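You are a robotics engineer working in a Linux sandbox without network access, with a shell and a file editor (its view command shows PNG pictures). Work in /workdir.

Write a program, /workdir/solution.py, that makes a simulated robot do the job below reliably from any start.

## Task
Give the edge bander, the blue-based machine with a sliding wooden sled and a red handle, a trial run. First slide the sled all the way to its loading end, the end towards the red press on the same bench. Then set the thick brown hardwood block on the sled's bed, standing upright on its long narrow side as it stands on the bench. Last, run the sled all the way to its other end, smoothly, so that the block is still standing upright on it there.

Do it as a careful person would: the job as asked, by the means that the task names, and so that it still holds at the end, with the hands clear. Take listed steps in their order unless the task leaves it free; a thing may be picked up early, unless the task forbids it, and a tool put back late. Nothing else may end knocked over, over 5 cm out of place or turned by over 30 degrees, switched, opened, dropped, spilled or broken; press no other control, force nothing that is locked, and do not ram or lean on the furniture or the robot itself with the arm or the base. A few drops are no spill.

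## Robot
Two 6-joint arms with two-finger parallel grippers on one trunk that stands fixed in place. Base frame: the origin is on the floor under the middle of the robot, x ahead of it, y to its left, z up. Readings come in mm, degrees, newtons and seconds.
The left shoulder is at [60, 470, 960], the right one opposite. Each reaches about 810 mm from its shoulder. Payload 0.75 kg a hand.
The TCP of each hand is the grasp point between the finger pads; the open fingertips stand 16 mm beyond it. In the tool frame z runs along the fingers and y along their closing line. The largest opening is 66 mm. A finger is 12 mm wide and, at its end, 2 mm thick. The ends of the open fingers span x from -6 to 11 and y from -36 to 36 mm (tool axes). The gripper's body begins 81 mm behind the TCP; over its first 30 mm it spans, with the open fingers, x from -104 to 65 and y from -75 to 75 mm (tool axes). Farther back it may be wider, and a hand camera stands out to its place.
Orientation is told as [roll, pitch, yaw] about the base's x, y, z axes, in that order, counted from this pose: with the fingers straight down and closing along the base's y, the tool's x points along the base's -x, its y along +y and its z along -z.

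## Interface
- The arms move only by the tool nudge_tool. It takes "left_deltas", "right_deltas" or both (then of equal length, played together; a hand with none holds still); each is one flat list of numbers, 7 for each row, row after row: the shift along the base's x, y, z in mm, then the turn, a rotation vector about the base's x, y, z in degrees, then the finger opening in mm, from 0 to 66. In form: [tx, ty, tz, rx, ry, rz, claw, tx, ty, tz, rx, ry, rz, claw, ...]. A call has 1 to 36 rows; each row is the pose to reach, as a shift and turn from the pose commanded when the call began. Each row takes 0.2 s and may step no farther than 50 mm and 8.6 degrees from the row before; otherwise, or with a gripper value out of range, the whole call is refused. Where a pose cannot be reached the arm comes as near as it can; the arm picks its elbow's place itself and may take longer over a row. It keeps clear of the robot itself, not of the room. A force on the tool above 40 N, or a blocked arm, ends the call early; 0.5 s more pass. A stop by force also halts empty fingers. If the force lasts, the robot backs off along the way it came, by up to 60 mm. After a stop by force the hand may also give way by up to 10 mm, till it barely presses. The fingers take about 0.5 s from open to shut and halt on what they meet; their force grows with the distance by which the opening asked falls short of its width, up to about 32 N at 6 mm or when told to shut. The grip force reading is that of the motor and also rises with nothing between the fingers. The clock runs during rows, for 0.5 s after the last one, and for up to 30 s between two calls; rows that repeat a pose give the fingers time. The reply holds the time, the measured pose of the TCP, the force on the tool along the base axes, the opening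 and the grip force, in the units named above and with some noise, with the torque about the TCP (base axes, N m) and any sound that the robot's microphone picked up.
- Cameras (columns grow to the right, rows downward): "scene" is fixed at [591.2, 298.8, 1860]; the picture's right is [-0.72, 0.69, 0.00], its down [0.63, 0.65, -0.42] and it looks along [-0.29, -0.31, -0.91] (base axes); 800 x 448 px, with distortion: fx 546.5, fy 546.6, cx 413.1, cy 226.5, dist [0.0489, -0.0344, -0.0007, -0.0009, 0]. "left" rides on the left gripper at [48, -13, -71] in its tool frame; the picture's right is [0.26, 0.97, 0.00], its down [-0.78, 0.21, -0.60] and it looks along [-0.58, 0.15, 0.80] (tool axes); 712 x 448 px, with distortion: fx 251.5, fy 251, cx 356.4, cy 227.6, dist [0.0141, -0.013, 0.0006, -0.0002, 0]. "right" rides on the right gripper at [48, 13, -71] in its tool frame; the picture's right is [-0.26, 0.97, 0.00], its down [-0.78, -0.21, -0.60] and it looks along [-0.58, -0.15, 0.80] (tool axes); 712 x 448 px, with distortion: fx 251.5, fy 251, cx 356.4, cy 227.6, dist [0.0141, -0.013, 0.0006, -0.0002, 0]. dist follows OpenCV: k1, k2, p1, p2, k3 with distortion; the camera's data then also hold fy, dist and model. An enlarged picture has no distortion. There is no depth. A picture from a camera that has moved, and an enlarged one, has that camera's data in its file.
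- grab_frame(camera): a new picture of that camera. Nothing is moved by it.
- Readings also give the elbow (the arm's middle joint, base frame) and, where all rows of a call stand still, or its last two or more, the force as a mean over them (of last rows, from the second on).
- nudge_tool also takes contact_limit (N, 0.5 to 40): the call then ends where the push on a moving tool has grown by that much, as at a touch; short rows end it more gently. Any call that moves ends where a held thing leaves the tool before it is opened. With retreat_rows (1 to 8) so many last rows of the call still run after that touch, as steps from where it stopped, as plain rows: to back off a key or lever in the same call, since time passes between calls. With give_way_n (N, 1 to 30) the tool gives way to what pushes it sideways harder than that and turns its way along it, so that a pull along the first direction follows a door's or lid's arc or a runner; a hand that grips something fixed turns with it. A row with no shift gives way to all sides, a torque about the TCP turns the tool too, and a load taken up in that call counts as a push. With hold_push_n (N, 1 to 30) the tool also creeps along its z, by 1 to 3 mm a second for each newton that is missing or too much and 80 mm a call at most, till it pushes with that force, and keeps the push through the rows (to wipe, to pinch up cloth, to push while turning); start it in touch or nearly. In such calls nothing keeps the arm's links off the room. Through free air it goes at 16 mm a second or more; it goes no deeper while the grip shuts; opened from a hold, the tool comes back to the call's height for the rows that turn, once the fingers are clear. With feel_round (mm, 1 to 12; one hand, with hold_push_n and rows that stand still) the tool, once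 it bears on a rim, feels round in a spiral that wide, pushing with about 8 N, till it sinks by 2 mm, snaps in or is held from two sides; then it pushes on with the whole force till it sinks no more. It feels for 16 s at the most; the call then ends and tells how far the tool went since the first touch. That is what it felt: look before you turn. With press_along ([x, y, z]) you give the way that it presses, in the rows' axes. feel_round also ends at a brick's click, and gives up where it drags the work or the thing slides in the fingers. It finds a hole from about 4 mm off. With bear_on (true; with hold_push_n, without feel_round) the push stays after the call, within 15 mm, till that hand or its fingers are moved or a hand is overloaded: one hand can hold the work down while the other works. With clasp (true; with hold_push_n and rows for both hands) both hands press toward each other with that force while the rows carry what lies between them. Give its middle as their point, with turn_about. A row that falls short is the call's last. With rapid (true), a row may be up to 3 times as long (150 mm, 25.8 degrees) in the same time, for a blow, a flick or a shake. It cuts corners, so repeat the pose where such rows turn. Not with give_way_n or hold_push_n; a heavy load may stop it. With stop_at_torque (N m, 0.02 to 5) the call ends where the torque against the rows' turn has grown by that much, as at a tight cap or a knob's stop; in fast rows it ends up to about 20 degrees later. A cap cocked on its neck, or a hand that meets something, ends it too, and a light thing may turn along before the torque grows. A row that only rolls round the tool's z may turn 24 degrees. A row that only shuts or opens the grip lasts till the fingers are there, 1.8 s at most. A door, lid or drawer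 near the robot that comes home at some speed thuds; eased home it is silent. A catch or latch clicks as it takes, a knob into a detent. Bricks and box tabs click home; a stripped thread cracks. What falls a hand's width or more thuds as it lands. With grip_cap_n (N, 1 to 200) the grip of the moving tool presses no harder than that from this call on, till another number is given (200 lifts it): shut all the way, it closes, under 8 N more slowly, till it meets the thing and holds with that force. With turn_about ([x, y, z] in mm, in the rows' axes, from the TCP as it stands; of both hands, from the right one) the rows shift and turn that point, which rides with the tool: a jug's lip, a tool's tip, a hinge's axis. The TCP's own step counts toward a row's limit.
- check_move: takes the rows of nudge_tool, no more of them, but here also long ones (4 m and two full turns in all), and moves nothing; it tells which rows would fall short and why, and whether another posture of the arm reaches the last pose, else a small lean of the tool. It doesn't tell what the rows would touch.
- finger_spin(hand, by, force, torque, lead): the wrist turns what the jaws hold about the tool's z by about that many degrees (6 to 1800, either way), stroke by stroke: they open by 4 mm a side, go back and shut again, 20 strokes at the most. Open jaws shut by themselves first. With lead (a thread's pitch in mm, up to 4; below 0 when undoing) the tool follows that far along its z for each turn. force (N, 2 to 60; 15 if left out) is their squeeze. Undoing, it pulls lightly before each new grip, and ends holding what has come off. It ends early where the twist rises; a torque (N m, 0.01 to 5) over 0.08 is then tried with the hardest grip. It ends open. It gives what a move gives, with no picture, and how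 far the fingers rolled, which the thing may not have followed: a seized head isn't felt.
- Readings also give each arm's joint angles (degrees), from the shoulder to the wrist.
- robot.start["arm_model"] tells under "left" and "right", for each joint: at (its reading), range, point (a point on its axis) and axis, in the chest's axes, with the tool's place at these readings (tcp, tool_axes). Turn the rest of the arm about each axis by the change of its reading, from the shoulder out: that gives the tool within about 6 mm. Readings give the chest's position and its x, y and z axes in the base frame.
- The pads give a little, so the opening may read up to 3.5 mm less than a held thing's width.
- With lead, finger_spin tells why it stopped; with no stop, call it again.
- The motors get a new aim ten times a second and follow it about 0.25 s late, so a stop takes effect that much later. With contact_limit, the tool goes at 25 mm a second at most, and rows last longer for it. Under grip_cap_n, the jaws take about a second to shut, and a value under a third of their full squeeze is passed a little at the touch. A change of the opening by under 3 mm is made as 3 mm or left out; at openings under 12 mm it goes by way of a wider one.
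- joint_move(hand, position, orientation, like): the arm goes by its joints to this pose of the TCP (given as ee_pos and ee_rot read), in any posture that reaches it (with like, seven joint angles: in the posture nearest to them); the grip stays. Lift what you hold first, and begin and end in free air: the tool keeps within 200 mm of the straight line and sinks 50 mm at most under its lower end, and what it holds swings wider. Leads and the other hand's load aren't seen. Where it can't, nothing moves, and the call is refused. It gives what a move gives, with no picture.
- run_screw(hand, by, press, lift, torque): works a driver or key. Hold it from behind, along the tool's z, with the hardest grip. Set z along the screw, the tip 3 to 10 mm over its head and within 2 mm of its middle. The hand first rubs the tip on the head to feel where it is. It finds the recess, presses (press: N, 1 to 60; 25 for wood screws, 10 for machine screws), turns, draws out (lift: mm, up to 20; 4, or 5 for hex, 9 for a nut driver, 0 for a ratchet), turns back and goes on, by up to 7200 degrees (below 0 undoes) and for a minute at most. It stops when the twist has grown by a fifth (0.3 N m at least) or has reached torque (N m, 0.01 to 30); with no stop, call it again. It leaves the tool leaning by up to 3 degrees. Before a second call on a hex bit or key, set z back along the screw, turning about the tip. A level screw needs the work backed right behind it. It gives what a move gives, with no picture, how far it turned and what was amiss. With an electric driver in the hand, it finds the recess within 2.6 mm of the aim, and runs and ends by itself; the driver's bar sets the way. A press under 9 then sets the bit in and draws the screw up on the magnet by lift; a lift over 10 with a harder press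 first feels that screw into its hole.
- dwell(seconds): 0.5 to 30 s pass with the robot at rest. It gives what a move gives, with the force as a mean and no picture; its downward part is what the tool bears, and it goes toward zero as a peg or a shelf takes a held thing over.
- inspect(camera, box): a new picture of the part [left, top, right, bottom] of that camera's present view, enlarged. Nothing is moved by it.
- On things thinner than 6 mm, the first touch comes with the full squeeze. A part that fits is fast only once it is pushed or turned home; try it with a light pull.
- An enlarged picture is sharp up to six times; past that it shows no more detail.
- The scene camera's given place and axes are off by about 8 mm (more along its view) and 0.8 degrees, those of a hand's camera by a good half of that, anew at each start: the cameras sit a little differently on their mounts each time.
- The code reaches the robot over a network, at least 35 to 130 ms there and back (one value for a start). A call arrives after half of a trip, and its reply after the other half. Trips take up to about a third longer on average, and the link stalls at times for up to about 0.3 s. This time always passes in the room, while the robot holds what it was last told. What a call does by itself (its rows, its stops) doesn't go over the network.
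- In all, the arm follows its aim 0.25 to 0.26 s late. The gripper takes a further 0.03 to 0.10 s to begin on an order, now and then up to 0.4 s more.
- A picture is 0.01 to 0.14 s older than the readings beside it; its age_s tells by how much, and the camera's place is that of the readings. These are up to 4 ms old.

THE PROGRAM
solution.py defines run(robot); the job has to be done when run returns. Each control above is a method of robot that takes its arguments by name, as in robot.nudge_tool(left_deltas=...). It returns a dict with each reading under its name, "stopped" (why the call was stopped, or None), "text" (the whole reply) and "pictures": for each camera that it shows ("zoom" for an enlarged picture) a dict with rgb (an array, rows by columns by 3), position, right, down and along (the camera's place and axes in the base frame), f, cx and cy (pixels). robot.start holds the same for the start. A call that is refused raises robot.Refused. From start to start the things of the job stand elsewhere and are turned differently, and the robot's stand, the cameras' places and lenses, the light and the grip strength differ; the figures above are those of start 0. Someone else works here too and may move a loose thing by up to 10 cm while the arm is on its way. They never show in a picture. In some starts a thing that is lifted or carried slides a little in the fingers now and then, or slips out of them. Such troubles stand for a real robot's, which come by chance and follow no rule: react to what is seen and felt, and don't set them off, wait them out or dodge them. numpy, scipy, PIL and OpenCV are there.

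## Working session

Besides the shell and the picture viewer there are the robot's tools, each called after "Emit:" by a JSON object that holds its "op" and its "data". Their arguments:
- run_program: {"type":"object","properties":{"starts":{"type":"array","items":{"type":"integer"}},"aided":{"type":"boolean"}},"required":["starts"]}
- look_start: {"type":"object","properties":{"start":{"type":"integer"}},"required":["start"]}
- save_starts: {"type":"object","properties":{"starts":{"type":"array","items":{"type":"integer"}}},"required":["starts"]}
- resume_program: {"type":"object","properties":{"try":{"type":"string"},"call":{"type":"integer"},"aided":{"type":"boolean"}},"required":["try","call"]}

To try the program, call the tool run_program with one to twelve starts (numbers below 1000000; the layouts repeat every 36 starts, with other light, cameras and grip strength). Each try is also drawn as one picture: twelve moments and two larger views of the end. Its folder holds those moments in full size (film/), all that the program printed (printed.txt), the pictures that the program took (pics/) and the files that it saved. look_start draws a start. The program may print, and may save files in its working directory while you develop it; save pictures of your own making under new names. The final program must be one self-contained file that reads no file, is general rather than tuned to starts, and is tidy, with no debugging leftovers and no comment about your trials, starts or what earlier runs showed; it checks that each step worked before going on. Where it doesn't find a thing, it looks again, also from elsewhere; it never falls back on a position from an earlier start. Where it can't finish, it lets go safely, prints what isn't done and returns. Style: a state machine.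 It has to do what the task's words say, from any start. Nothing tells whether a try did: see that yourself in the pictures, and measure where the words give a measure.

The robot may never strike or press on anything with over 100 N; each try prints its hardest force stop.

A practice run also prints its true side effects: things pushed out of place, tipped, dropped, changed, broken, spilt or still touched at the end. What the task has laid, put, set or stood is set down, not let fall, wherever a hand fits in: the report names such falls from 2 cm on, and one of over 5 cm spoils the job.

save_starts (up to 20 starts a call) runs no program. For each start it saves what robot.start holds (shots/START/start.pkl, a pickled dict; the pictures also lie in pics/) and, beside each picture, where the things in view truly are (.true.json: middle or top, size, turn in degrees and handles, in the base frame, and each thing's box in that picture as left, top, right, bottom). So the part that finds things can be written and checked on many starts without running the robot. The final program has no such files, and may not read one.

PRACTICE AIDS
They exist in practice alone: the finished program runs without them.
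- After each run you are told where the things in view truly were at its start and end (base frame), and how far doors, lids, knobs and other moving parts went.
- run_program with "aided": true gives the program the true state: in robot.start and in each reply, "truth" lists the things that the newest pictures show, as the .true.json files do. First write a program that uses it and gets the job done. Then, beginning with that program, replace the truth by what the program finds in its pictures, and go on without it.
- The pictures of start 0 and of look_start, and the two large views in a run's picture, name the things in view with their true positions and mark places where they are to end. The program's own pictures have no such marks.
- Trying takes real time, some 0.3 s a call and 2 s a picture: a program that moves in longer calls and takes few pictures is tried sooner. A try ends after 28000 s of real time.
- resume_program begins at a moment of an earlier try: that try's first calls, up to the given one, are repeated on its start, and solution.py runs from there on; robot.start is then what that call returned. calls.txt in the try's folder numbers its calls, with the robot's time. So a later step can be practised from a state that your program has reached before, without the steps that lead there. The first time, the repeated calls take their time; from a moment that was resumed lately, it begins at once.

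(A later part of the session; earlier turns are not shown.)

View /workdir/dev/t.png

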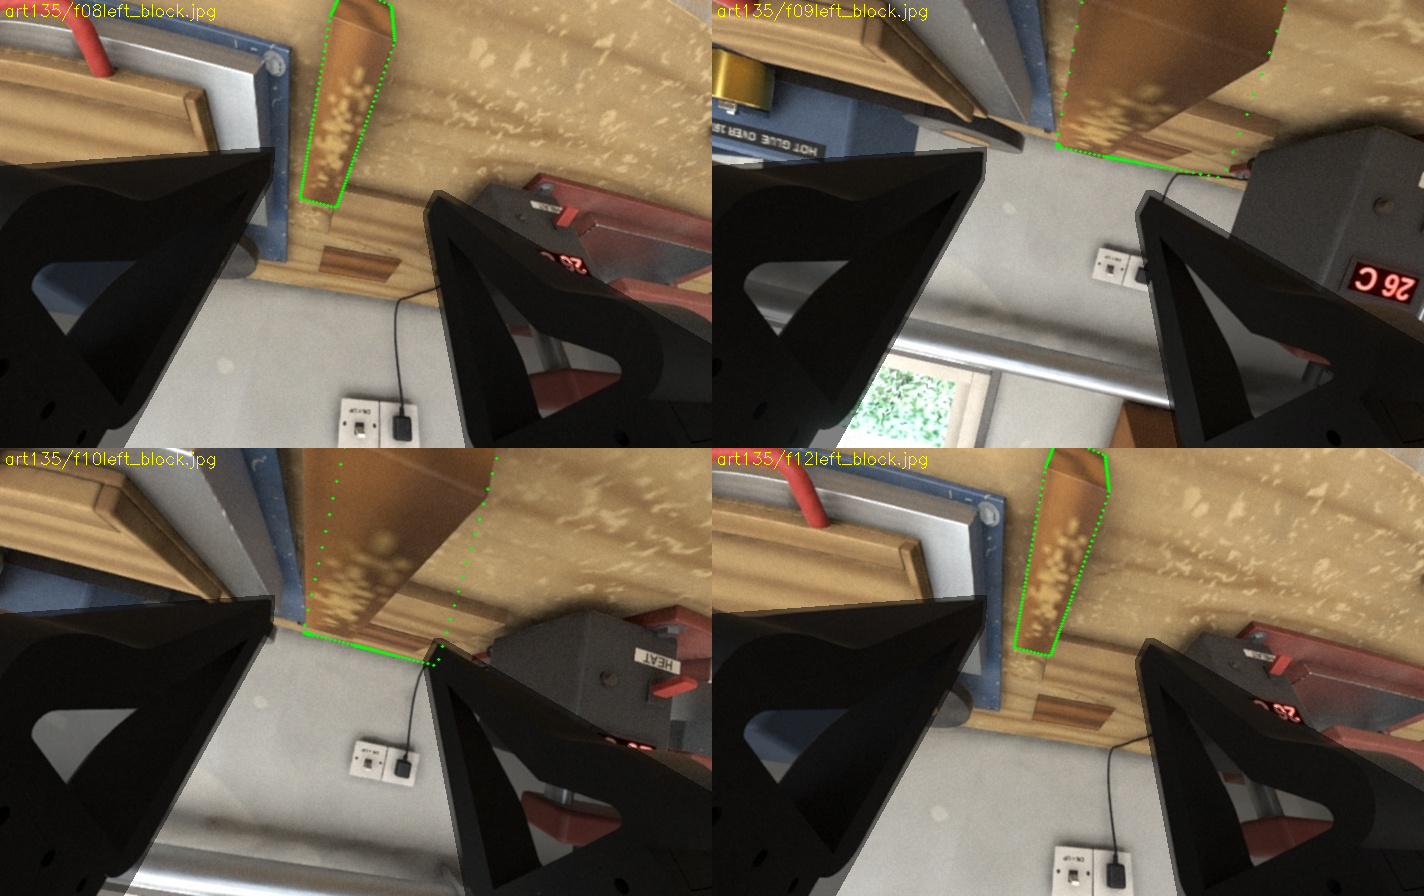

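```bash
cd /workdir && cat build.sh && wc -l src/*.py dev/debug.py && cat src/p1_head.py src/p2_vision.py
```

```text
#!/bin/bash
cd /workdir
python3 - "$1" <<'P'
import glob,sys
s='\n\n\n'.join(open(f).read().strip('\n') for f in sorted(glob.glob('src/p*.py')))+'\n'
if sys.argv[1]=='debug': s+=open('dev/debug.py').read()
open('solution.py','w').write(s)
compile(s,'solution.py','exec')
P
  126 src/p1_head.py
  364 src/p2_vision.py
  192 src/p3_arm.py
  149 src/p4_plan.py
  388 src/p5_job.py
   70 dev/debug.py
 1289 total
"""Trial run of the edge bander: sled to the loading end, block onto its bed, sled to the far end.

The right hand works the sled and watches the loading; the left hand carries the block.
Things are located by fitting their outlines to the pictures. Units: mm, degrees, newtons.
"""
from collections import Counter, namedtuple
from copy import copy
from enum import Enum, auto
from itertools import groupby, islice, product

import cv2
import numpy as np
from scipy.spatial.transform import Rotation

ACROSS, ALONG, UP = np.eye(3)

# The sled's frame: origin in the middle of the handle's bar, x into the machine, y towards the
# sled's end stop, z up. The machine's frame is that of the sled at its loading end.
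# Boxes are given by their lowest and highest corners.
TRAVEL = 280.0
BED_Z, BENCH_Z = -6.0, -66.0
HANDLE_RADIUS, HANDLE_LEG, HANDLE_BEND = 6.8, 60.0, 13.0
SLED_BOXES = np.array([[[43, -129.5, -14], [208, 129.5, BED_Z]],
                       [[43, -129.5, BED_Z], [61, 121.5, 12]],
                       [[43, 121.5, BED_Z], [168, 129.5, 8]]])
HANDLE_BOX = np.array([[-7, -67, -7], [43, 67, 7]])
FOOT_BOXES = np.array([[[8, -470, BENCH_Z], [410, 190, -54]],
                       [[18, -450, -54], [238, 170, -16]]])
TOWER_BOXES = np.array([[[225, -450, BENCH_Z], [400, -25, 130]],
                        [[176, -250, BED_Z], [240, -120, 62]],
                        [[222, -40, BENCH_Z], [420, 160, 25]]])
FREE_BED = np.array([[61, -129.5], [176, 121.5]])

# The press's frame: origin on the bench, under the near corner of its dark control box.
PRESS_CONTROL = np.array([[0, 0, 20], [118, 95, 153]])
PRESS_BOXES = np.array([PRESS_CONTROL, [[-22, 53, 0], [258, 505, 20]], [[-20, 55, 45], [0, 85, 85]],
                        [[13, 125, 0], [223, 465, 165]], [[58, 105, 0], [178, 505, 340]]])

BLOCK = np.array([160.0, 40.0, 85.0])
BLOCK_BOX = np.array([-BLOCK / 2, BLOCK / 2])
BLOCK_CORNERS = np.array([[x, y, z] for x in (-1, 1) for y in (-1, 1) for z in (-1, 1)]) * BLOCK / 2

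OPEN = 66.0
FINGER_EDGE = np.array([[17.2, 50.9, -23.6], [9.5, 33.0, 16.0], [-0.8, 33.0, 16.0], [-14.8, 36.7, -23.5]])


# ---------------------------------------------------------------- geometry

def unit(vector):
    vector = np.asarray(vector, float)
    return vector / np.maximum(np.linalg.norm(vector, axis=-1, keepdims=True), 1e-9)


def turn(vector):
    return Rotation.from_rotvec(vector, degrees=True).as_matrix()


def turn_vector(matrix):
    return Rotation.from_matrix(matrix).as_rotvec(degrees=True)


def azimuth(vector):
    return np.degrees(np.arctan2(vector[1], vector[0]))


def heading(degrees):
    return turn(UP * degrees)[:, 0]


class Pose:
    """A place p and axes R (as columns)."""

    def __init__(self, p, R=None):
        self.p = np.array(p, float)
        self.R = np.eye(3) if R is None else np.array(R, float)

    def __mul__(self, other):
        return Pose(self.out(other.p), self.R @ other.R)

    def out(self, local):
        return np.asarray(local, float) @ self.R.T + self.p

    def into(self, world):
        return (np.asarray(world, float) - self.p) @ self.R

    def inverse(self):
        return Pose(-self.p @ self.R, self.R.T)

    def shifted(self, by):
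        return Pose(self.p + by, self.R)

    def toward(self, other, part):
        return Pose(self.p + part * (other.p - self.p), turn(part * turn_vector(other.R @ self.R.T)) @ self.R)

    def apart(self, other):
        """Distance and angle to another pose."""
        return np.linalg.norm(other.p - self.p), np.linalg.norm(turn_vector(other.R @ self.R.T))


def standing(point, yaw):
    return Pose(point, turn(UP * yaw))


def tilt_of(pose):
    return np.degrees(np.arccos(np.clip(pose.R[2, 2], -1, 1)))


def ray_entry(eye, points, box):
    """Where the rays from the eye through the points enter the box: 1 is at the point, inf a miss."""
    direction = points - eye
    direction[np.abs(direction) < 1e-9] = 1e-9
    t = (np.asarray(box, float)[:, None] - eye) / direction
    near, far = t.min(0).max(1), t.max(0).min(1)
    return np.where((near < far) & (far > 0), near, np.inf)


def box_distance(points, box):
    """Signed distance of points from a box."""
    beyond = np.maximum(box[0] - points, points - box[1])
    return np.linalg.norm(np.maximum(beyond, 0), axis=-1) + np.minimum(beyond.max(-1), 0)


def grid(*axes):
    return np.stack(np.meshgrid(*axes, indexing="ij"), -1).reshape(-1, len(axes)).astype(float)


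# ---------------------------------------------------------------- pictures

# Tints are made of log colour ratios, which shadows and exposure leave alone. Each is high on
# the thing that it is named after, and scaled so that its step at an outline is about 1.
RED, WOOD, BROWN, COLD, DARK, SLATE = range(6)


class View:
    """A picture and its camera. A hand's camera has its place from the tool and the mount."""

    def __init__(self, picture):
        axes = np.array([picture["right"], picture["down"], picture["along"]], float).T
        self.eye = Pose(picture["position"], Rotation.from_matrix(axes).as_matrix())
        self.tool = None
        self.focal = np.array([picture["f"], picture.get("fy") or picture["f"]], float)
        self.centre = np.array([picture["cx"], picture["cy"]], float)
        self.dist = np.zeros(5) if picture.get("dist") is None else np.array(picture["dist"], float)
        self.rgb = np.asarray(picture["rgb"])[..., :3]
        self.size = np.array(self.rgb.shape[1::-1])
        self.hidden = np.zeros(self.rgb.shape[:2], np.uint8)
        log = np.log(cv2.GaussianBlur(self.rgb.astype(np.float32), (0, 0), 0.7) + 6)
        over_green, over_blue = log[..., 0] - log[..., 1], log[..., 0] - log[..., 2]
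        self.redness = cv2.GaussianBlur(over_green - 0.5 * over_blue, (0, 0), 1.0)
        brown = (over_green + 0.6 * over_blue) / 0.28 - 18 * np.clip(self.redness - 0.08, 0, 0.35)
        slate = cv2.morphologyEx(-1.6 * over_blue - 0.8 * log[..., 0], cv2.MORPH_CLOSE,
                                 cv2.getStructuringElement(cv2.MORPH_ELLIPSE, (19, 19)))
        self.tints = np.stack([over_green / 0.45, over_blue / 0.35, brown, -over_blue / 0.35, -log[..., 1] / 0.8, slate])
        self.blurred = {}

    def ride(self, tool, mount, opening):
        """Place the camera on the tool and mask out the fingers."""
        self.tool, self.eye = tool, tool * mount
        for side in (1, -1):
            edge = (FINGER_EDGE - ALONG * (OPEN - opening) / 2) * [1, side, 1]
            a, b, c, d = self.pixels(mount.into(edge))
            wedge = [b + 900 * unit(a - b), b, c, c + 900 * unit(d - c)]
            cv2.fillPoly(self.hidden, [np.int32(wedge)], 1)
        self.hidden = cv2.dilate(self.hidden, np.ones((9, 9), np.uint8))

    def without(self, pose, box):
        """This view with a box masked out."""
        corners = self.project(pose.out(grid(*(box + [[-5], [5]]).T)))
        view = copy(self)
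        view.hidden = cv2.fillConvexPoly(self.hidden.copy(), cv2.convexHull(np.int32(corners)), 1)
        return view

    def pixels(self, local):
        """Pixels of points in the camera's axes."""
        depth = np.maximum(local[..., 2], 1e-3)
        x, y = np.clip(local[..., 0] / depth, -1.9, 1.9), np.clip(local[..., 1] / depth, -1.9, 1.9)
        k1, k2, p1, p2, k3 = self.dist
        r2 = np.minimum(x * x + y * y, 2.8)
        gain = 1 + r2 * (k1 + r2 * (k2 + r2 * k3))
        u = x * gain + 2 * p1 * x * y + p2 * (r2 + 2 * x * x)
        v = y * gain + p1 * (r2 + 2 * y * y) + 2 * p2 * x * y
        return np.stack([u, v], -1) * self.focal + self.centre

    def project(self, world):
        return self.pixels(self.eye.into(world))

    def on_plane(self, pixels, height):
        """The points at this height that the pixels show."""
        flat = (pixels - self.centre) / self.focal
        for _ in range(5):
            flat = flat + (pixels - self.pixels(np.c_[flat, np.ones(len(flat))])) / self.focal
        rays = np.c_[flat, np.ones(len(flat))] @ self.eye.R.T
        return self.eye.p + rays * ((height - self.eye.p[2]) / np.minimum(rays[:, 2], -1e-3))[:, None]

    def nearest(self, image, pixels):
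        at = np.clip(np.rint(pixels).astype(int), 0, self.size - 1)
        return image[..., at[..., 1], at[..., 0]]

    def shows(self, pixels):
        inside = np.all((pixels >= 2) & (pixels < self.size - 3), axis=-1)
        return inside & (self.nearest(self.hidden, pixels) == 0)

    def tint(self, blur, kinds, pixels):
        if blur not in self.blurred:
            self.blurred[blur] = np.stack([cv2.GaussianBlur(tint, (0, 0), blur) for tint in self.tints])
        at = np.clip(np.rint(pixels).astype(int), 0, self.size - 1)
        return self.blurred[blur][kinds, at[..., 1], at[..., 0]]

    def contrast(self, blur, kinds, pixels, normals):
        """How well outlines at these pixels (last axis but one) part a tint from its surroundings."""
        reach = normals * blur * 1.2
        step = self.tint(blur, kinds, pixels - reach) - self.tint(blur, kinds, pixels + reach)
        return (np.clip(step, -0.3, 0.8) * self.shows(pixels)).mean(-1)

    def edges_near(self, kinds, pixels, normals, reach):
        """Offset along each normal, and strength, of the sharpest fall of the tint."""
        steps = np.arange(-reach - 2, reach + 2.01, 0.5)
        beside = normals[:, ::-1] * [1, -1]
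        spots = (pixels[:, None, None] + normals[:, None, None] * steps[:, None, None]
                 + beside[:, None, None] * np.arange(-2.0, 3.0)[:, None]).astype(np.float32)
        profile = np.zeros(spots.shape[:2])
        for kind in np.unique(kinds):
            some = spots[kinds == kind]
            values = cv2.remap(self.tints[kind], some.reshape(len(some), -1, 2), None, cv2.INTER_LINEAR,
                               borderMode=cv2.BORDER_REPLICATE)
            profile[kinds == kind] = values.reshape(some.shape[:-1]).mean(-1)
        fall, slope = profile[:, :-8] - profile[:, 8:], profile[:, 2:-6] - profile[:, 6:-2]
        rows, peak = np.arange(len(pixels)), np.argmax(slope, 1)
        k = np.clip(peak, 1, slope.shape[1] - 2)
        before, top, after = slope[rows, k - 1], slope[rows, k], slope[rows, k + 1]
        fine = np.clip(0.5 * (before - after) / np.minimum(before - 2 * top + after, -1e-6), -1, 1)
        return steps[k + 4] + 0.5 * fine, np.where(k == peak, fall[rows, k], 0)


# ---------------------------------------------------------------- outlines
# An outline, for an eye in the thing's frame, is rows of (point, direction, outward) and their tints.

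def boxes_rim(eye, boxes, spacing):
    rows = []
    for box in np.asarray(boxes, float):
        for k, i, j in ((0, 1, 2), (1, 2, 0), (2, 0, 1)):
            count = max(2, int((box[1, k] - box[0, k]) / spacing))
            for si, sj in ((0, 0), (0, 1), (1, 0), (1, 1)):
                if ((eye[i] - box[si, i]) * (si - 0.5) > 0) != ((eye[j] - box[sj, j]) * (sj - 0.5) > 0):
                    edge = np.zeros((count, 3, 3))
                    edge[:, 0, k] = box[0, k] + (np.arange(count) + 0.5) / count * (box[1, k] - box[0, k])
                    edge[:, 0, i], edge[:, 0, j], edge[:, 1, k] = box[si, i], box[sj, j], 1
                    side = unit(np.cross(edge[:, 1], edge[:, 0] - eye))
                    edge[:, 2] = side * np.sign((side * (edge[:, 0] - box.mean(0))).sum(1))[:, None]
                    rows.append(edge)
    rows = np.concatenate(rows) if rows else np.zeros((0, 3, 3))
    return rows[np.all([np.isinf(ray_entry(eye, rows[:, 0] + rows[:, 2], box)) for box in boxes], 0)]


def sled_outline(eye):
    bend, angles = HANDLE_BEND, np.radians([22, 45, 68])
    half = np.vstack([np.c_[np.zeros(8), np.linspace(3, HANDLE_LEG - bend, 8)],
                      np.c_[bend - bend * np.cos(angles), HANDLE_LEG - bend + bend * np.sin(angles)],
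                      np.c_[np.linspace(bend, 34, 6), np.full(6, HANDLE_LEG)]])
    line = np.c_[np.vstack([half[::-1] * [1, -1], half]), np.zeros(2 * len(half))]
    direction = unit(np.gradient(line, axis=0))
    side = unit(np.cross(direction, line - eye))
    tube = np.concatenate([np.stack([line + s * HANDLE_RADIUS * side, direction, s * side], 1) for s in (1, -1)])
    tube = tube[np.all([ray_entry(eye, tube[:, 0], box) > 1 for box in SLED_BOXES], 0)]
    wood = boxes_rim(eye, SLED_BOXES, 7)
    return np.concatenate([tube, wood]), np.r_[np.full(len(tube), RED), np.full(len(wood), WOOD)]


def foot_outline(eye):
    """The two ends of the machine's foot, against the bench."""
    rows = boxes_rim(eye, FOOT_BOXES, 6)
    rows = rows[(rows[:, 1, 0] == 1) & (rows[:, 0, 0] < FOOT_BOXES[1, 1, 0])]
    return rows, np.full(len(rows), COLD)


def block_outline(eye):
    rows = boxes_rim(eye, [BLOCK_BOX], 4)
    return rows, np.full(len(rows), BROWN)


def control_outline(eye):
    rows = boxes_rim(eye, [PRESS_CONTROL], 4)
    return rows, np.full(len(rows), SLATE)


def finger_outline(_eye):
    rows = []
    for corners in (FINGER_EDGE, FINGER_EDGE * [1, -1, 1]):
        for a, b, count in zip(corners, corners[1:], (12, 4, 12)):
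            points = a + ((np.arange(count) + 0.5) / count)[:, None] * (b - a)
            rows.append(np.stack([points, np.tile(unit(b - a), (count, 1)), unit(points - corners.mean(0))], 1))
    rows = np.concatenate(rows)
    return rows, np.full(len(rows), DARK)


def outward(at, ahead, beside):
    """Picture normals of an outline, from the pixels of its points, directions and outward steps."""
    normals = unit(ahead - at)[:, ::-1] * [1, -1]
    return normals * np.sign(((beside - at) * normals).sum(1))[:, None]


# ---------------------------------------------------------------- fitting

# quality: the part of the visible outline that lies on an edge; share: the part that is visible.
Fit = namedtuple("Fit", "pose eye quality share")
NO_FIT = Fit(None, None, 0.0, 0.0)
SEARCH_ROUNDS = ((6, 3000, 60), (6, 1200, 40), (4, 1000, 40), (4, 600, 30), (2, 600, 30), (2, 400, 20))


class OutlineFit:
    """Shifts and turns a thing, and the camera, within their doubts till the outline meets the picture.

    A doubt is one number or three (the camera's in base axes, the thing's in its own).
    A hand's camera turns about the TCP, as the hand's own error does.
    """

    def __init__(self, view, outline, pose, eye_shift=0, eye_turn=0, shift=0, spin=0):
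        self.view, self.outline, self.pose = view, outline, pose
        self.doubt = np.concatenate([np.broadcast_to(d, 3) for d in (eye_shift, eye_turn, shift, spin)]).astype(float)
        self.free = np.flatnonzero(self.doubt)

    def frames(self, states):
        full = np.zeros((len(states), 12))
        full[:, self.free] = states * self.doubt[self.free]
        eye, swing = self.view.eye, turn(full[:, 3:6])
        pivot = (self.view.tool or eye).p
        return (pivot + full[:, :3] + swing @ (eye.p - pivot), swing @ eye.R,
                self.pose.out(full[:, 6:9]), self.pose.R @ turn(full[:, 9:]))

    def project(self, states, points):
        eye_p, eye_R, p, R = self.frames(states)
        return self.view.pixels(points @ (R.transpose(0, 2, 1) @ eye_R) + (p - eye_p)[:, None] @ eye_R)

    def trace(self, state):
        """The visible outline at this state, and how its pixels move along their normals with the state."""
        eye_p, _, p, R = (part[0] for part in self.frames(state[None]))
        rows, kinds = self.outline((eye_p - p) @ R)
        at, ahead, beside = (self.project(state[None], rows[:, 0] + step)[0] for step in (0, rows[:, 1], rows[:, 2]))
        seen = self.view.shows(at)
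        points, normals = rows[seen, 0], outward(at, ahead, beside)[seen]
        moved = self.project(state + 0.01 * np.eye(len(state)), points)
        slopes = ((moved - at[seen]) * normals).sum(-1).T / 0.01
        return points, kinds[seen], at[seen], normals, slopes, seen.sum() / max(len(seen), 1)

    def solve(self, seed):
        random = np.random.default_rng(seed)
        one = np.eye(len(self.free))
        state, spread = np.zeros(len(one)), one
        for blur, count, keep in SEARCH_ROUNDS:
            points, kinds, _, normals, slopes, _ = self.trace(state)
            if len(points) < 12:
                return NO_FIT
            least = np.linalg.inv(one + slopes.T @ slopes / (len(points) * (0.3 * blur) ** 2))
            tries = random.multivariate_normal(state, spread + 0.5 * least, count, check_valid="ignore")
            tries[0] = state
            score = self.view.contrast(blur, kinds, self.project(tries, points), normals) - 0.002 * (tries ** 2).sum(1)
            best = tries[np.argsort(-score)[:keep]]
            state = best[:keep // 4].mean(0)
            spread = (best - state).T @ (best - state) / keep
        for reach in (7, 5, 4, 3, 3):
            points, kinds, at, normals, slopes, share = self.trace(state)
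            if len(points) < 12:
                return NO_FIT
            offsets, strength = self.view.edges_near(kinds, at, normals, reach)
            change = np.zeros(len(state))
            for _ in range(6):
                weight = np.clip(strength - 0.2, 0, 0.6) / (1 + ((offsets - slopes @ change) / (0.3 * reach)) ** 2) ** 2
                change = np.linalg.solve(slopes.T @ (slopes * weight[:, None]) + one, slopes.T @ (weight * offsets) - state)
            state = state + change
        on_edge = (strength > 0.3) & (np.abs(offsets - slopes @ change) < 1.5)
        eye_p, eye_R, p, R = (part[0] for part in self.frames(state[None]))
        return Fit(Pose(p, R), Pose(eye_p, eye_R), on_edge.mean(), share)


def merit(found):
    return found.quality * min(1.0, found.share / 0.6)


def fit(view, outline, pose, **doubts):
    problem, best = OutlineFit(view, outline, pose, **doubts), NO_FIT
    for seed in range(3):
        best = max(best, problem.solve(seed), key=merit)
        if merit(best) > 0.75:
            break
    return best


def sweep(view, outline, pose, shifts, blur=3):
    """The best of many shifted copies of a pose, by a quick look: (contrast, pose)."""
    rows, kinds = outline(pose.into(view.eye.p))
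    if not len(rows):
        return 0.0, pose
    normals = outward(*(view.project(pose.out(rows[:, 0] + step)) for step in (0, rows[:, 1], rows[:, 2])))
    score = view.contrast(blur, kinds, view.project(pose.out(rows[:, 0]) + shifts[:, None]), normals)
    return score.max(), pose.shifted(shifts[np.argmax(score)])


# ---------------------------------------------------------------- finding things

def find_sled(view, heights):
    """Tries each red patch that has the handle's length at one of the heights."""
    count, labels, stats, _ = cv2.connectedComponentsWithStats(np.uint8((view.redness > 0.21) & (view.hidden == 0)))
    guesses = []
    for label in range(1, count):
        if stats[label, cv2.CC_STAT_AREA] < 60:
            continue
        pixels = np.argwhere(labels == label)[:, ::-1].astype(float)
        for height in heights:
            points = view.on_plane(pixels[::1 + len(pixels) // 400], height)
            middle, sides, angle = cv2.minAreaRect(np.float32(points[:, :2]))
            if not (60 < max(sides) < 165 and 8 < min(sides) < 75):
                continue
            for yaw in angle + 90 * (sides[0] > sides[1]) + np.array([0, 180]):
                pose = standing(np.r_[middle, height] - 18 * heading(yaw), yaw)
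                shifts = grid(np.arange(-18, 19, 3), np.arange(-40, 41, 4), [0]) @ pose.R.T
                guesses.append(sweep(view, sled_outline, pose, shifts))
    guesses.sort(key=lambda guess: -guess[0])
    fits = [fit(view, sled_outline, pose, eye_turn=3.5 if view.tool else 0, shift=(8, 8, 15), spin=(0, 0, 3))
            for _, pose in guesses[:2]]
    return max(fits, key=merit, default=NO_FIT)


def find_machine(view, sled):
    """The sled's pose at its loading end, from the ends of the machine's foot."""
    shifts = np.arange(-20, TRAVEL + 21, 2)[:, None] * sled.R[:, 1]
    guess = sled.shifted(sled.R[:, 1] * TRAVEL / 2)
    for _ in range(2):
        guess = sweep(view, foot_outline, guess, shifts + sled.p - guess.p)[1]
    return fit(view, foot_outline, guess, shift=(0, 3, 0))


def red_on_bench(view, machine, side):
    """The 10 mm cells beyond one end of the machine (side 1: the end stop's) that look red."""
    end = FOOT_BOXES[0, (side + 1) // 2, 1]
    cells = machine.out(grid(np.arange(-100, 400, 10), end + side * np.arange(60, 900, 10), [BENCH_Z + 20]))
    pixels = view.project(cells)
    return cells[view.shows(pixels) & (view.nearest(view.redness, pixels) > 0.12)]


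def find_block(view, machine, near=None):
    """The standing block on the bench: anywhere round the machine, or within 150 mm of a point."""
    height, cell = machine.p[2] + BENCH_Z + BLOCK[2] / 2, 6
    across, along = np.arange(-200, 480, cell), np.arange(-800, 900, cell)
    local = grid(across, along, [height - machine.p[2]])
    cells = machine.out(local)
    pixels = view.project(cells)
    usable = view.shows(pixels) & (box_distance(local[:, :2], FOOT_BOXES[0, :, :2]) > 0)
    if near is not None:
        usable &= np.linalg.norm((cells - near)[:, :2], axis=1) < 150
    brown = np.where(view.shows(pixels), view.tint(2, BROWN, pixels), 0).reshape(len(across), -1)
    level = np.where(usable, cv2.GaussianBlur(np.float32(brown), (0, 0), 2).ravel(), -np.inf)
    shifts, guesses = grid(np.arange(-66, 67, 6), np.arange(-66, 67, 6), [0]), []
    for _ in range(7):
        if np.isinf(level.max()):
            break
        seed = cells[np.argmax(level)]
        level[np.linalg.norm(cells - seed, axis=1) < 75] = -np.inf
        guesses.append(max((sweep(view, block_outline, standing(seed, yaw), shifts, 4 if view.tool else 2)
                            for yaw in range(0, 180, 9)), key=lambda guess: guess[0]))
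    guesses.sort(key=lambda guess: -guess[0])
    fits = [fit(view, block_outline, pose, eye_turn=(3, 3, 0) if view.tool else 0, shift=(10, 10, 4), spin=(0, 0, 5))
            for _, pose in guesses[:3]]
    return max(fits, key=merit, default=NO_FIT)


def find_press(view, machine, near):
    """Slides a pattern of the press (grey box, red foot, bench round them) over the bench, then fits the box."""
    pose = Pose(np.r_[near[:2], machine.p[2] + BENCH_Z], machine.R)
    for reach, step in ((240, 12), (36, 4)):
        eye = pose.into(view.eye.p)
        rim = boxes_rim(eye, [PRESS_CONTROL], 10)
        grey = np.vstack([rim[:, 0] - 7 * rim[:, 2], grid([30, 60, 90], [20, 60], [40, 110])])
        red = np.vstack([grid([-14, -2], np.arange(135, 335, 25), [20]), grid(np.arange(140, 250, 25), [65, 85], [20])])
        bench = np.vstack([grid(np.arange(-10, 131, 14), [-5, -20], [0]), grid([-10, -25], [5, 20, 35], [0]),
                           grid([-34, -50], np.arange(55, 335, 25), [0])])
        red, bench = (part[ray_entry(eye, part, PRESS_CONTROL) > 1] for part in (red, bench))
        shifts = grid(np.arange(-reach, reach + 1, step), np.arange(-reach, reach + 1, step), [0])
        is_red = view.redness > 0.11
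        is_wood = (view.tints[WOOD] > 0.95) & ~is_red
        is_grey = ~is_wood & ~is_red & (view.tints[DARK] > -np.log(110) / 0.8)
        votes = []
        for points, matches in ((grey, is_grey), (red, is_red), (bench, is_wood)):
            pixels = view.project(pose.out(points) + shifts[:, None])
            votes.append((view.shows(pixels) * (2.0 * view.nearest(matches, pixels) - 1)).sum(1) / max(len(points), 1))
        total = 0.4 * votes[0] + 0.2 * votes[1] + 0.4 * votes[2]
        pose = pose.shifted(shifts[total >= total.max() - 0.01].mean(0))
    doubts = dict(eye_turn=3, shift=(15, 15, 8)) if view.tool else dict(shift=(8, 8, 3))
    return fit(view, control_outline, pose, **doubts)
```

```bash
cd /workdir && cat src/p3_arm.py src/p4_plan.py
```

```text
# ---------------------------------------------------------------- arms

# The hand as balls in the tool's frame (x, y, z, radius): fingers, rail, camera, bracket, wrist.
HAND_BALLS = np.vstack([
    [[x, side * y, z, r] for side in (1, -1) for x, y, z, r in (
        (4, 34, 12, 5), (2, 40, -20, 15), (0, 48, -55, 24), (0, 45, -98, 28), (55, 14, -81, 14),
        (20, 70, -86, 6), (-20, 70, -86, 6), (20, 70, -110, 6), (-20, 70, -110, 6))],
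    [[0, 0, -105, 24], [-45, 0, -103, 22], [-80, 0, -103, 26], [0, 0, -150, 40], [0, 0, -200, 42]]])
# The robot's own table and shoulder posts, in the chest's frame.
BODY_BOXES = np.array([[[-200, -570, -150], [190, 570, -70]],
                       [[-10, 400, -70], [130, 540, 40]], [[-10, -540, -70], [130, -400, 40]]])
ROW_TIME, MOST_ROWS = 0.2, 34
MM_PER_DEGREE = 4.6
REACH_RESERVE, EASY_REACH = 15.0, 45.0


def leaning(toward, lean):
    """Tool axes with the camera's side towards an azimuth, and the wrist leaning that way."""
    return turn(UP * toward) @ turn(ALONG * lean) @ np.diag([1.0, -1.0, -1.0])


class Path:
    """Straight legs through poses. Turning counts as length too."""

    def __init__(self, stops):
        self.stops = stops
        legs = [a.apart(b) for a, b in zip(stops, stops[1:])]
        self.marks = np.cumsum([0] + [max(mm, degrees * MM_PER_DEGREE, 1e-3) for mm, degrees in legs])
        self.length = self.marks[-1]

    def at(self, length):
        leg = min(np.searchsorted(self.marks, length, "right"), len(self.stops) - 1) - 1
        return self.stops[leg].toward(self.stops[leg + 1], (length - self.marks[leg]) / np.diff(self.marks)[leg])

    def samples(self, spacing):
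        return [self.at(length) for length in np.union1d(np.arange(0, self.length, spacing), self.marks)]


class Kinematics:
    """An arm's joints, after the robot's own model."""

    def __init__(self, model, chest):
        self.real = np.linalg.norm(model["axis"], axis=1) > 0.5
        self.rest, self.range = np.array(model["at"])[self.real], np.array(model["range"])[self.real]
        self.axes, self.points = unit(model["axis"])[self.real] @ chest.R.T, chest.out(model["point"])[self.real]
        self.tool = chest * Pose(model["tcp"], Rotation.from_matrix(np.transpose(model["tool_axes"])).as_matrix())
        self.shoulder, elbow, wrist = self.points[[1, 2, 4]]
        self.span = np.linalg.norm(elbow - self.shoulder) + np.linalg.norm(wrist - elbow)
        self.wrist = self.tool.into(wrist)

    def forward(self, angles):
        """The tool, and a point on and the direction of each joint's axis."""
        R, p, points, axes = np.eye(3), np.zeros(3), [], []
        for axis, point, angle in zip(self.axes, self.points, np.radians(angles - self.rest)):
            points.append(R @ point + p)
            axes.append(R @ axis)
            R = R @ cv2.Rodrigues(axis * angle)[0]
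            p = points[-1] - R @ point
        return Pose(p, R) * self.tool, np.array(points), np.array(axes)

    def reserve(self, pose):
        """How much farther the arm could stretch."""
        return self.span - np.linalg.norm(pose.out(self.wrist) - self.shoulder)

    def solve(self, pose, angles):
        """The joint angles for a pose, from nearby ones; None where it is out of reach."""
        for _ in range(25):
            tool, points, axes = self.forward(angles)
            miss = np.r_[pose.p - tool.p, 200 * cv2.Rodrigues(pose.R @ tool.R.T)[0].ravel()]
            if np.linalg.norm(miss) < 1.5:
                return angles
            slopes = np.vstack([np.cross(axes, tool.p - points).T, 200 * axes.T])
            change = np.degrees(slopes.T @ np.linalg.solve(slopes @ slopes.T + 25 * np.eye(6), miss))
            angles = np.clip(angles + change * min(1, 20 / np.abs(change).max()), self.range[:, 0] + 3, self.range[:, 1] - 3)
        return None

    def balls(self, angles):
        """Hand and forearm as balls in the base frame."""
        tool, points, _ = self.forward(angles)
        forearm = np.linspace(points[4], points[2], 6)[1:]
        return np.vstack([np.c_[tool.out(HAND_BALLS[:, :3]), HAND_BALLS[:, 3]], np.c_[forearm, np.full(5, 38)]])


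class Arm:
    """One arm with its camera. Its aim is the commanded pose, which the soft joints trail."""

    def __init__(self, robot, name, readings):
        self.robot, self.name, self.readings = robot, name, readings
        self.chest = Pose(readings["chest position"], np.transpose(readings["chest axes"]))
        self.joints = Kinematics(readings["arm_model"][name], self.chest)
        self.aim, self.opening = self.pose, OPEN
        view = View(readings["pictures"][name])
        self.told_mount = self.pose.inverse() * view.eye
        fingers = fit(view, finger_outline, self.pose, eye_shift=5, eye_turn=0.5)
        self.mount = self.pose.inverse() * fingers.eye if merit(fingers) > 0.6 else self.told_mount

    def reading(self, what):
        return np.array(self.readings[f"{self.name}_{what}"], float)

    @property
    def pose(self):
        axes = Rotation.from_euler("xyz", self.reading("ee_rot"), degrees=True).as_matrix() @ np.diag([-1.0, 1.0, -1.0])
        return Pose(self.reading("ee_pos"), axes)

    @property
    def angles(self):
        return self.reading("joint angles")[self.joints.real]

    def look(self):
        view = View(self.robot.grab_frame(camera=self.name)["pictures"][self.name])
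        view.ride(view.eye * self.told_mount.inverse(), self.mount, float(self.reading("width")))
        return view

    def viewpoint(self, target, side, rise, distance, lean):
        """The tool pose that puts the camera at this azimuth, elevation and distance from the target."""
        axes = leaning(side, lean)
        axes = turn(UP * (side - azimuth(-axes @ self.mount.R[:, 2]))) @ axes
        eye = target + distance * (np.cos(np.radians(rise)) * heading(side) + np.sin(np.radians(rise)) * UP)
        return Pose(eye - axes @ self.mount.p, axes)

    def rows(self, poses):
        rows = [np.zeros(7)]
        for pose in poses:
            short = turn_vector(pose.R @ self.aim.R.T)
            way_round = min(short, short - 360 * unit(short), key=lambda way: np.linalg.norm(way - rows[-1][3:6]))
            rows.append(np.r_[pose.p - self.aim.p, way_round, self.opening])
        return {f"{self.name}_deltas": np.concatenate(rows[1:]).tolist()}

    def play(self, poses):
        """One row for each pose; False where the arm was stopped or fell short."""
        reply = self.robot.nudge_tool(**self.rows(poses))
        self.readings.update(reply)
        mm, degrees = self.pose.apart(poses[-1])
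        arrived = not reply["stopped"] and mm < 40 and degrees < 10
        self.aim = poses[-1] if arrived else self.pose
        return arrived

    def can_follow(self, stops):
        poses = Path([self.aim] + stops)
        poses = poses.samples(max(40, poses.length / (MOST_ROWS - len(stops))))[1:]
        return "would fall short" not in self.robot.check_move(**self.rows(poses))["text"]

    def glide(self, stops, speed=150):
        """Through the stops, easing in and out."""
        path, step = Path([self.aim] + stops), speed * ROW_TIME
        calls = int(np.ceil(path.length / min(step * (MOST_ROWS - 3), 120 * MM_PER_DEGREE)))
        count = int(np.ceil(path.length / calls / step)) + 3
        pace = np.minimum(1, np.minimum(np.arange(count) + 0.5, count - 0.5 - np.arange(count)) / 3)
        parts = np.r_[np.cumsum(pace) / pace.sum(), 1]
        return all(self.play([path.at(path.length * (call + part) / calls) for part in parts]) for call in range(calls))

    def with_lag(self, pose):
        """The aim that brings the tool to a pose if it goes on trailing as it does now."""
        now = self.pose
        return Pose(pose.p + self.aim.p - now.p, self.aim.R @ now.R.T @ pose.R)

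    def settle(self, pose, within=4, speed=40):
        for _ in range(3):
            mm, degrees = self.pose.apart(pose)
            if mm < within and degrees < 3:
                break
            if not self.glide([self.with_lag(pose)], speed):
                return False
        return True

    def rise_to(self, height):
        """Straight up; a little more is asked for, as a rising arm trails low."""
        for extra in (12, 3, 3):
            short = height - self.pose.p[2]
            if short > 5 and not self.glide([self.aim.shifted(UP * (short + extra))], 70):
                return False
        return True

    def creep(self, way, most):
        """Small steps until the tool stalls against something; False if it went on by the most."""
        trail = [self.pose.p @ way]
        while trail[-1] - trail[0] < most:
            if not self.play([self.aim.shifted(way * mm) for mm in (1, 2, 3, 3)]):
                return True
            trail.append(self.pose.p @ way)
            force = self.reading("contact_force")
            pressing = np.linalg.norm(force) > 30 and force @ way < -20 and trail[-1] - trail[-2] < 1
            if pressing or len(trail) > 3 and trail[-1] - trail[-4] < 4:
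                return True
        return False

    def set_fingers(self, opening):
        """Opens or shuts on the spot; the width that is then read."""
        self.opening = opening
        self.play([self.aim] * 4)
        return float(self.reading("width"))

# ---------------------------------------------------------------- planning

LOW_GAP, HIGH_GAP = 34.0, 50.0
BLOCK_ROOM = 8.0
BLOCK_POINTS = grid(np.linspace(-1, 1, 7), (-1, 1), (-1, 0, 1)) * BLOCK / 2
# Places in the machine's frame, as (x, y, yaw of the block's end that the wrist leans to).
BED_PLACES = ((106, 10, 90), (102, 20, 90), (106, 18, 98))
REGRIP_PLACES = ((-15, 285, 90), (-15, 285, 270))
# Spots beside the machine where the carried block may turn and rise.
GATES = ((20, 290), (-25, 220), (-45, 180), (60, 190))

# block: where it stands; grip: the tool in its frame; carry: its poses in the air; target: where it is set.
Transfer = namedtuple("Transfer", "block grip carry target")


def grip_on_block(offset, depth, lean):
    return Pose([offset, 0, BLOCK[2] / 2 - depth], leaning(0, lean))


def approach(block, grip):
    """The tool's poses for a first look, a last look and the grasp."""
    grasp = block * grip
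    overview = block * Pose([55, 0, 165], leaning(0, 15))
    return overview, grasp.shifted(block.R[:, 0] * 30 + UP * 62), grasp


def swept(stops, points):
    """Points that ride with a pose, all along its way through the stops."""
    poses = Path(stops).samples(20)
    return points @ np.array([pose.R.T for pose in poses]) + np.array([pose.p for pose in poses])[:, None]


class Workshop:
    """Where things are known to be, and clear ways among them."""

    def __init__(self, chest):
        self.chest = chest
        self.machine = self.sled = self.press = self.block = None

    def obstacles(self):
        things = ((self.chest, BODY_BOXES), (self.machine, [*FOOT_BOXES, *TOWER_BOXES]),
                  (self.sled, [*SLED_BOXES, HANDLE_BOX]), (self.press, PRESS_BOXES))
        return [(pose, np.array(boxes)) for pose, boxes in things if pose]

    def distances(self, points, with_block=False):
        """Of each point from the nearest thing, leaving out the bench."""
        obstacles = self.obstacles() + [(self.block, [BLOCK_BOX])] * bool(with_block and self.block)
        least = np.full(points.shape[:-1], np.inf)
        for pose, boxes in obstacles:
            local = pose.into(points)
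            for box in boxes:
                least = np.minimum(least, box_distance(local, box))
        return least

    def arm_room(self, arm, stops, angles, with_block=False):
        """The arm's least distance from anything on its way through the stops, and its last angles."""
        balls = []
        for pose in Path(stops).samples(30)[1:]:
            angles = arm.joints.solve(pose, angles)
            if angles is None:
                return -np.inf, None
            balls.append(arm.joints.balls(angles))
        balls = np.concatenate(balls)
        over_bench = balls[:, 2] - self.machine.p[2] - BENCH_Z if self.machine else np.inf
        return (np.minimum(over_bench, self.distances(balls[:, :3], with_block)) - balls[:, 3]).min(), angles

    def route(self, arm, goal):
        """The stops of a clear way for the empty hand, straight or over the top; None if there is none."""
        here, best, most = arm.pose, None, 5.0
        ways = [[goal]]
        for rise in (0, 60, 120):
            height = max(here.p[2], goal.p[2]) + rise
            first, second = (pose.shifted(UP * (height - pose.p[2])) for pose in (here, goal))
            middle = Pose((first.p + second.p) / 2, leaning(180, 10))
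            ways += [[first, second, goal], [first, middle, second, goal]]
        for way in ways:
            room = self.arm_room(arm, [here] + way, arm.angles, with_block=True)[0]
            if room > most + 3 * bool(best):
                best, most = way, room
            if most > 35:
                break
        return best

    def places(self, spots, floor):
        return [self.machine * standing([x, y, floor + BLOCK[2] / 2], yaw) for x, y, yaw in spots]

    def carries(self, block, target):
        """Ways for the block through the air, turning where there is room and as the wrist can."""
        low = block.p[2] + LOW_GAP
        high = max(low, target.p[2] + (HIGH_GAP if target.p[2] > low else LOW_GAP))
        halfway = turn(UP * np.mean([azimuth(pose.R[:, 0]) % 360 for pose in (block, target)]))
        for gate in (block.p, target.p, *(self.machine.out([*spot, 0]) for spot in GATES)):
            for height in (low, high) if high > low + 10 else (high,):
                first, over = np.r_[block.p[:2], height], np.r_[gate[:2], height]
                ending = [Pose(over, target.R), Pose([*gate[:2], high], target.R), Pose([*target.p[:2], high], target.R)]
                yield [Pose(first, block.R), Pose((first + over) / 2, halfway), *ending]
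                yield [Pose(first, block.R), Pose(over, block.R), Pose(over, halfway), *ending]

    def options(self, arm, block, target, grips):
        """Transfers to one target, each with its cost and the least room that it leaves the hand."""
        def reserve(grip):
            return min(map(arm.joints.reserve, (*approach(block, grip), target.shifted(UP * HIGH_GAP) * grip)))

        def hand_room(stops, frames):
            balls = np.array([frame.out(HAND_BALLS[:, :3]) for frame in frames])
            room = self.distances(swept(stops, balls.reshape(-1, 3))).min(0)
            return (room.reshape(len(balls), -1) - HAND_BALLS[:, 3]).min(1)

        grips = [grip for grip in grips if reserve(grip) > REACH_RESERVE]
        picking = [hand_room(approach(block, grip), [Pose([0, 0, 0])])[0] for grip in grips]
        strains = [0.3 * (180 - tilt_of(grip) + abs(grip.p[0])) - 0.6 * min(reserve(grip), EASY_REACH) for grip in grips]
        for carry in self.carries(block, target) if grips else ():
            load = self.distances(swept(carry, BLOCK_POINTS)).min()
            if load < min(BLOCK_ROOM, self.distances(carry[0].out(BLOCK_POINTS)).min() - 1):
                continue
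            path = Path(carry)
            places = self.machine.into([pose.p for pose in path.samples(20)])
            # A carry is the better the shorter and lower it is, and the farther from the bench's front edge.
            hazard = 0.02 * path.length + 0.2 * places[:, 2].mean() + 0.015 * np.maximum(-places[:, 0], 0).sum()
            for grip, strain, hand in zip(grips, strains, np.minimum(picking, hand_room([block, *carry, target], grips))):
                yield strain + hazard - min(hand, 30) - min(load, 22), hand, Transfer(block, grip, carry, target)

    def transfers(self, arm, targets, grips, margin):
        """Clear ways to take the block with one of the grips and set it on one of the targets, the best first."""
        options = [(cost + 3 * rank, end, way) for end, (rank, target) in product((0, 180), enumerate(targets))
                   for cost, hand, way in self.options(arm, self.block * standing([0, 0, 0], end), target, grips)
                   if hand >= margin]
        tried = Counter()
        for _, end, way in sorted(options, key=lambda option: option[0]):
            tried[end, way.grip] += 1
            if tried[end, way.grip] > 5:
                continue
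            stops = approach(way.block, way.grip)
            arrival = [Pose(stops[0].p, leaning(180, 10)), stops[0]]
            work = [*stops, *(pose * way.grip for pose in (*way.carry, way.target))]
            angles = self.arm_room(arm, [arm.pose, *arrival], arm.angles)[1]
            if angles is not None and self.arm_room(arm, work, angles)[0] >= margin - 2:
                yield way, arrival + work[1:]

    def plans(self, arm, caution=0):
        """Straight to the bed where the hand has room for the lean that this needs, else to a free spot first."""
        for margin in (18 + caution, 8 + caution):
            grips = [grip_on_block(15, 24, lean) for lean in range(10, 70, 5)]
            yield from self.transfers(arm, self.places(BED_PLACES, BED_Z), grips, margin)
            spots = self.places(REGRIP_PLACES, BENCH_Z)
            if np.linalg.norm(spots[0].p - self.block.p) > 20 or abs(spots[0].R[:, 0] @ self.block.R[:, 0]) < 0.95:
                grips = [grip_on_block(*kind) for kind in product((15, 35), (24, 14), range(0, 70, 12))]
                yield from self.transfers(arm, spots, grips, margin)
```

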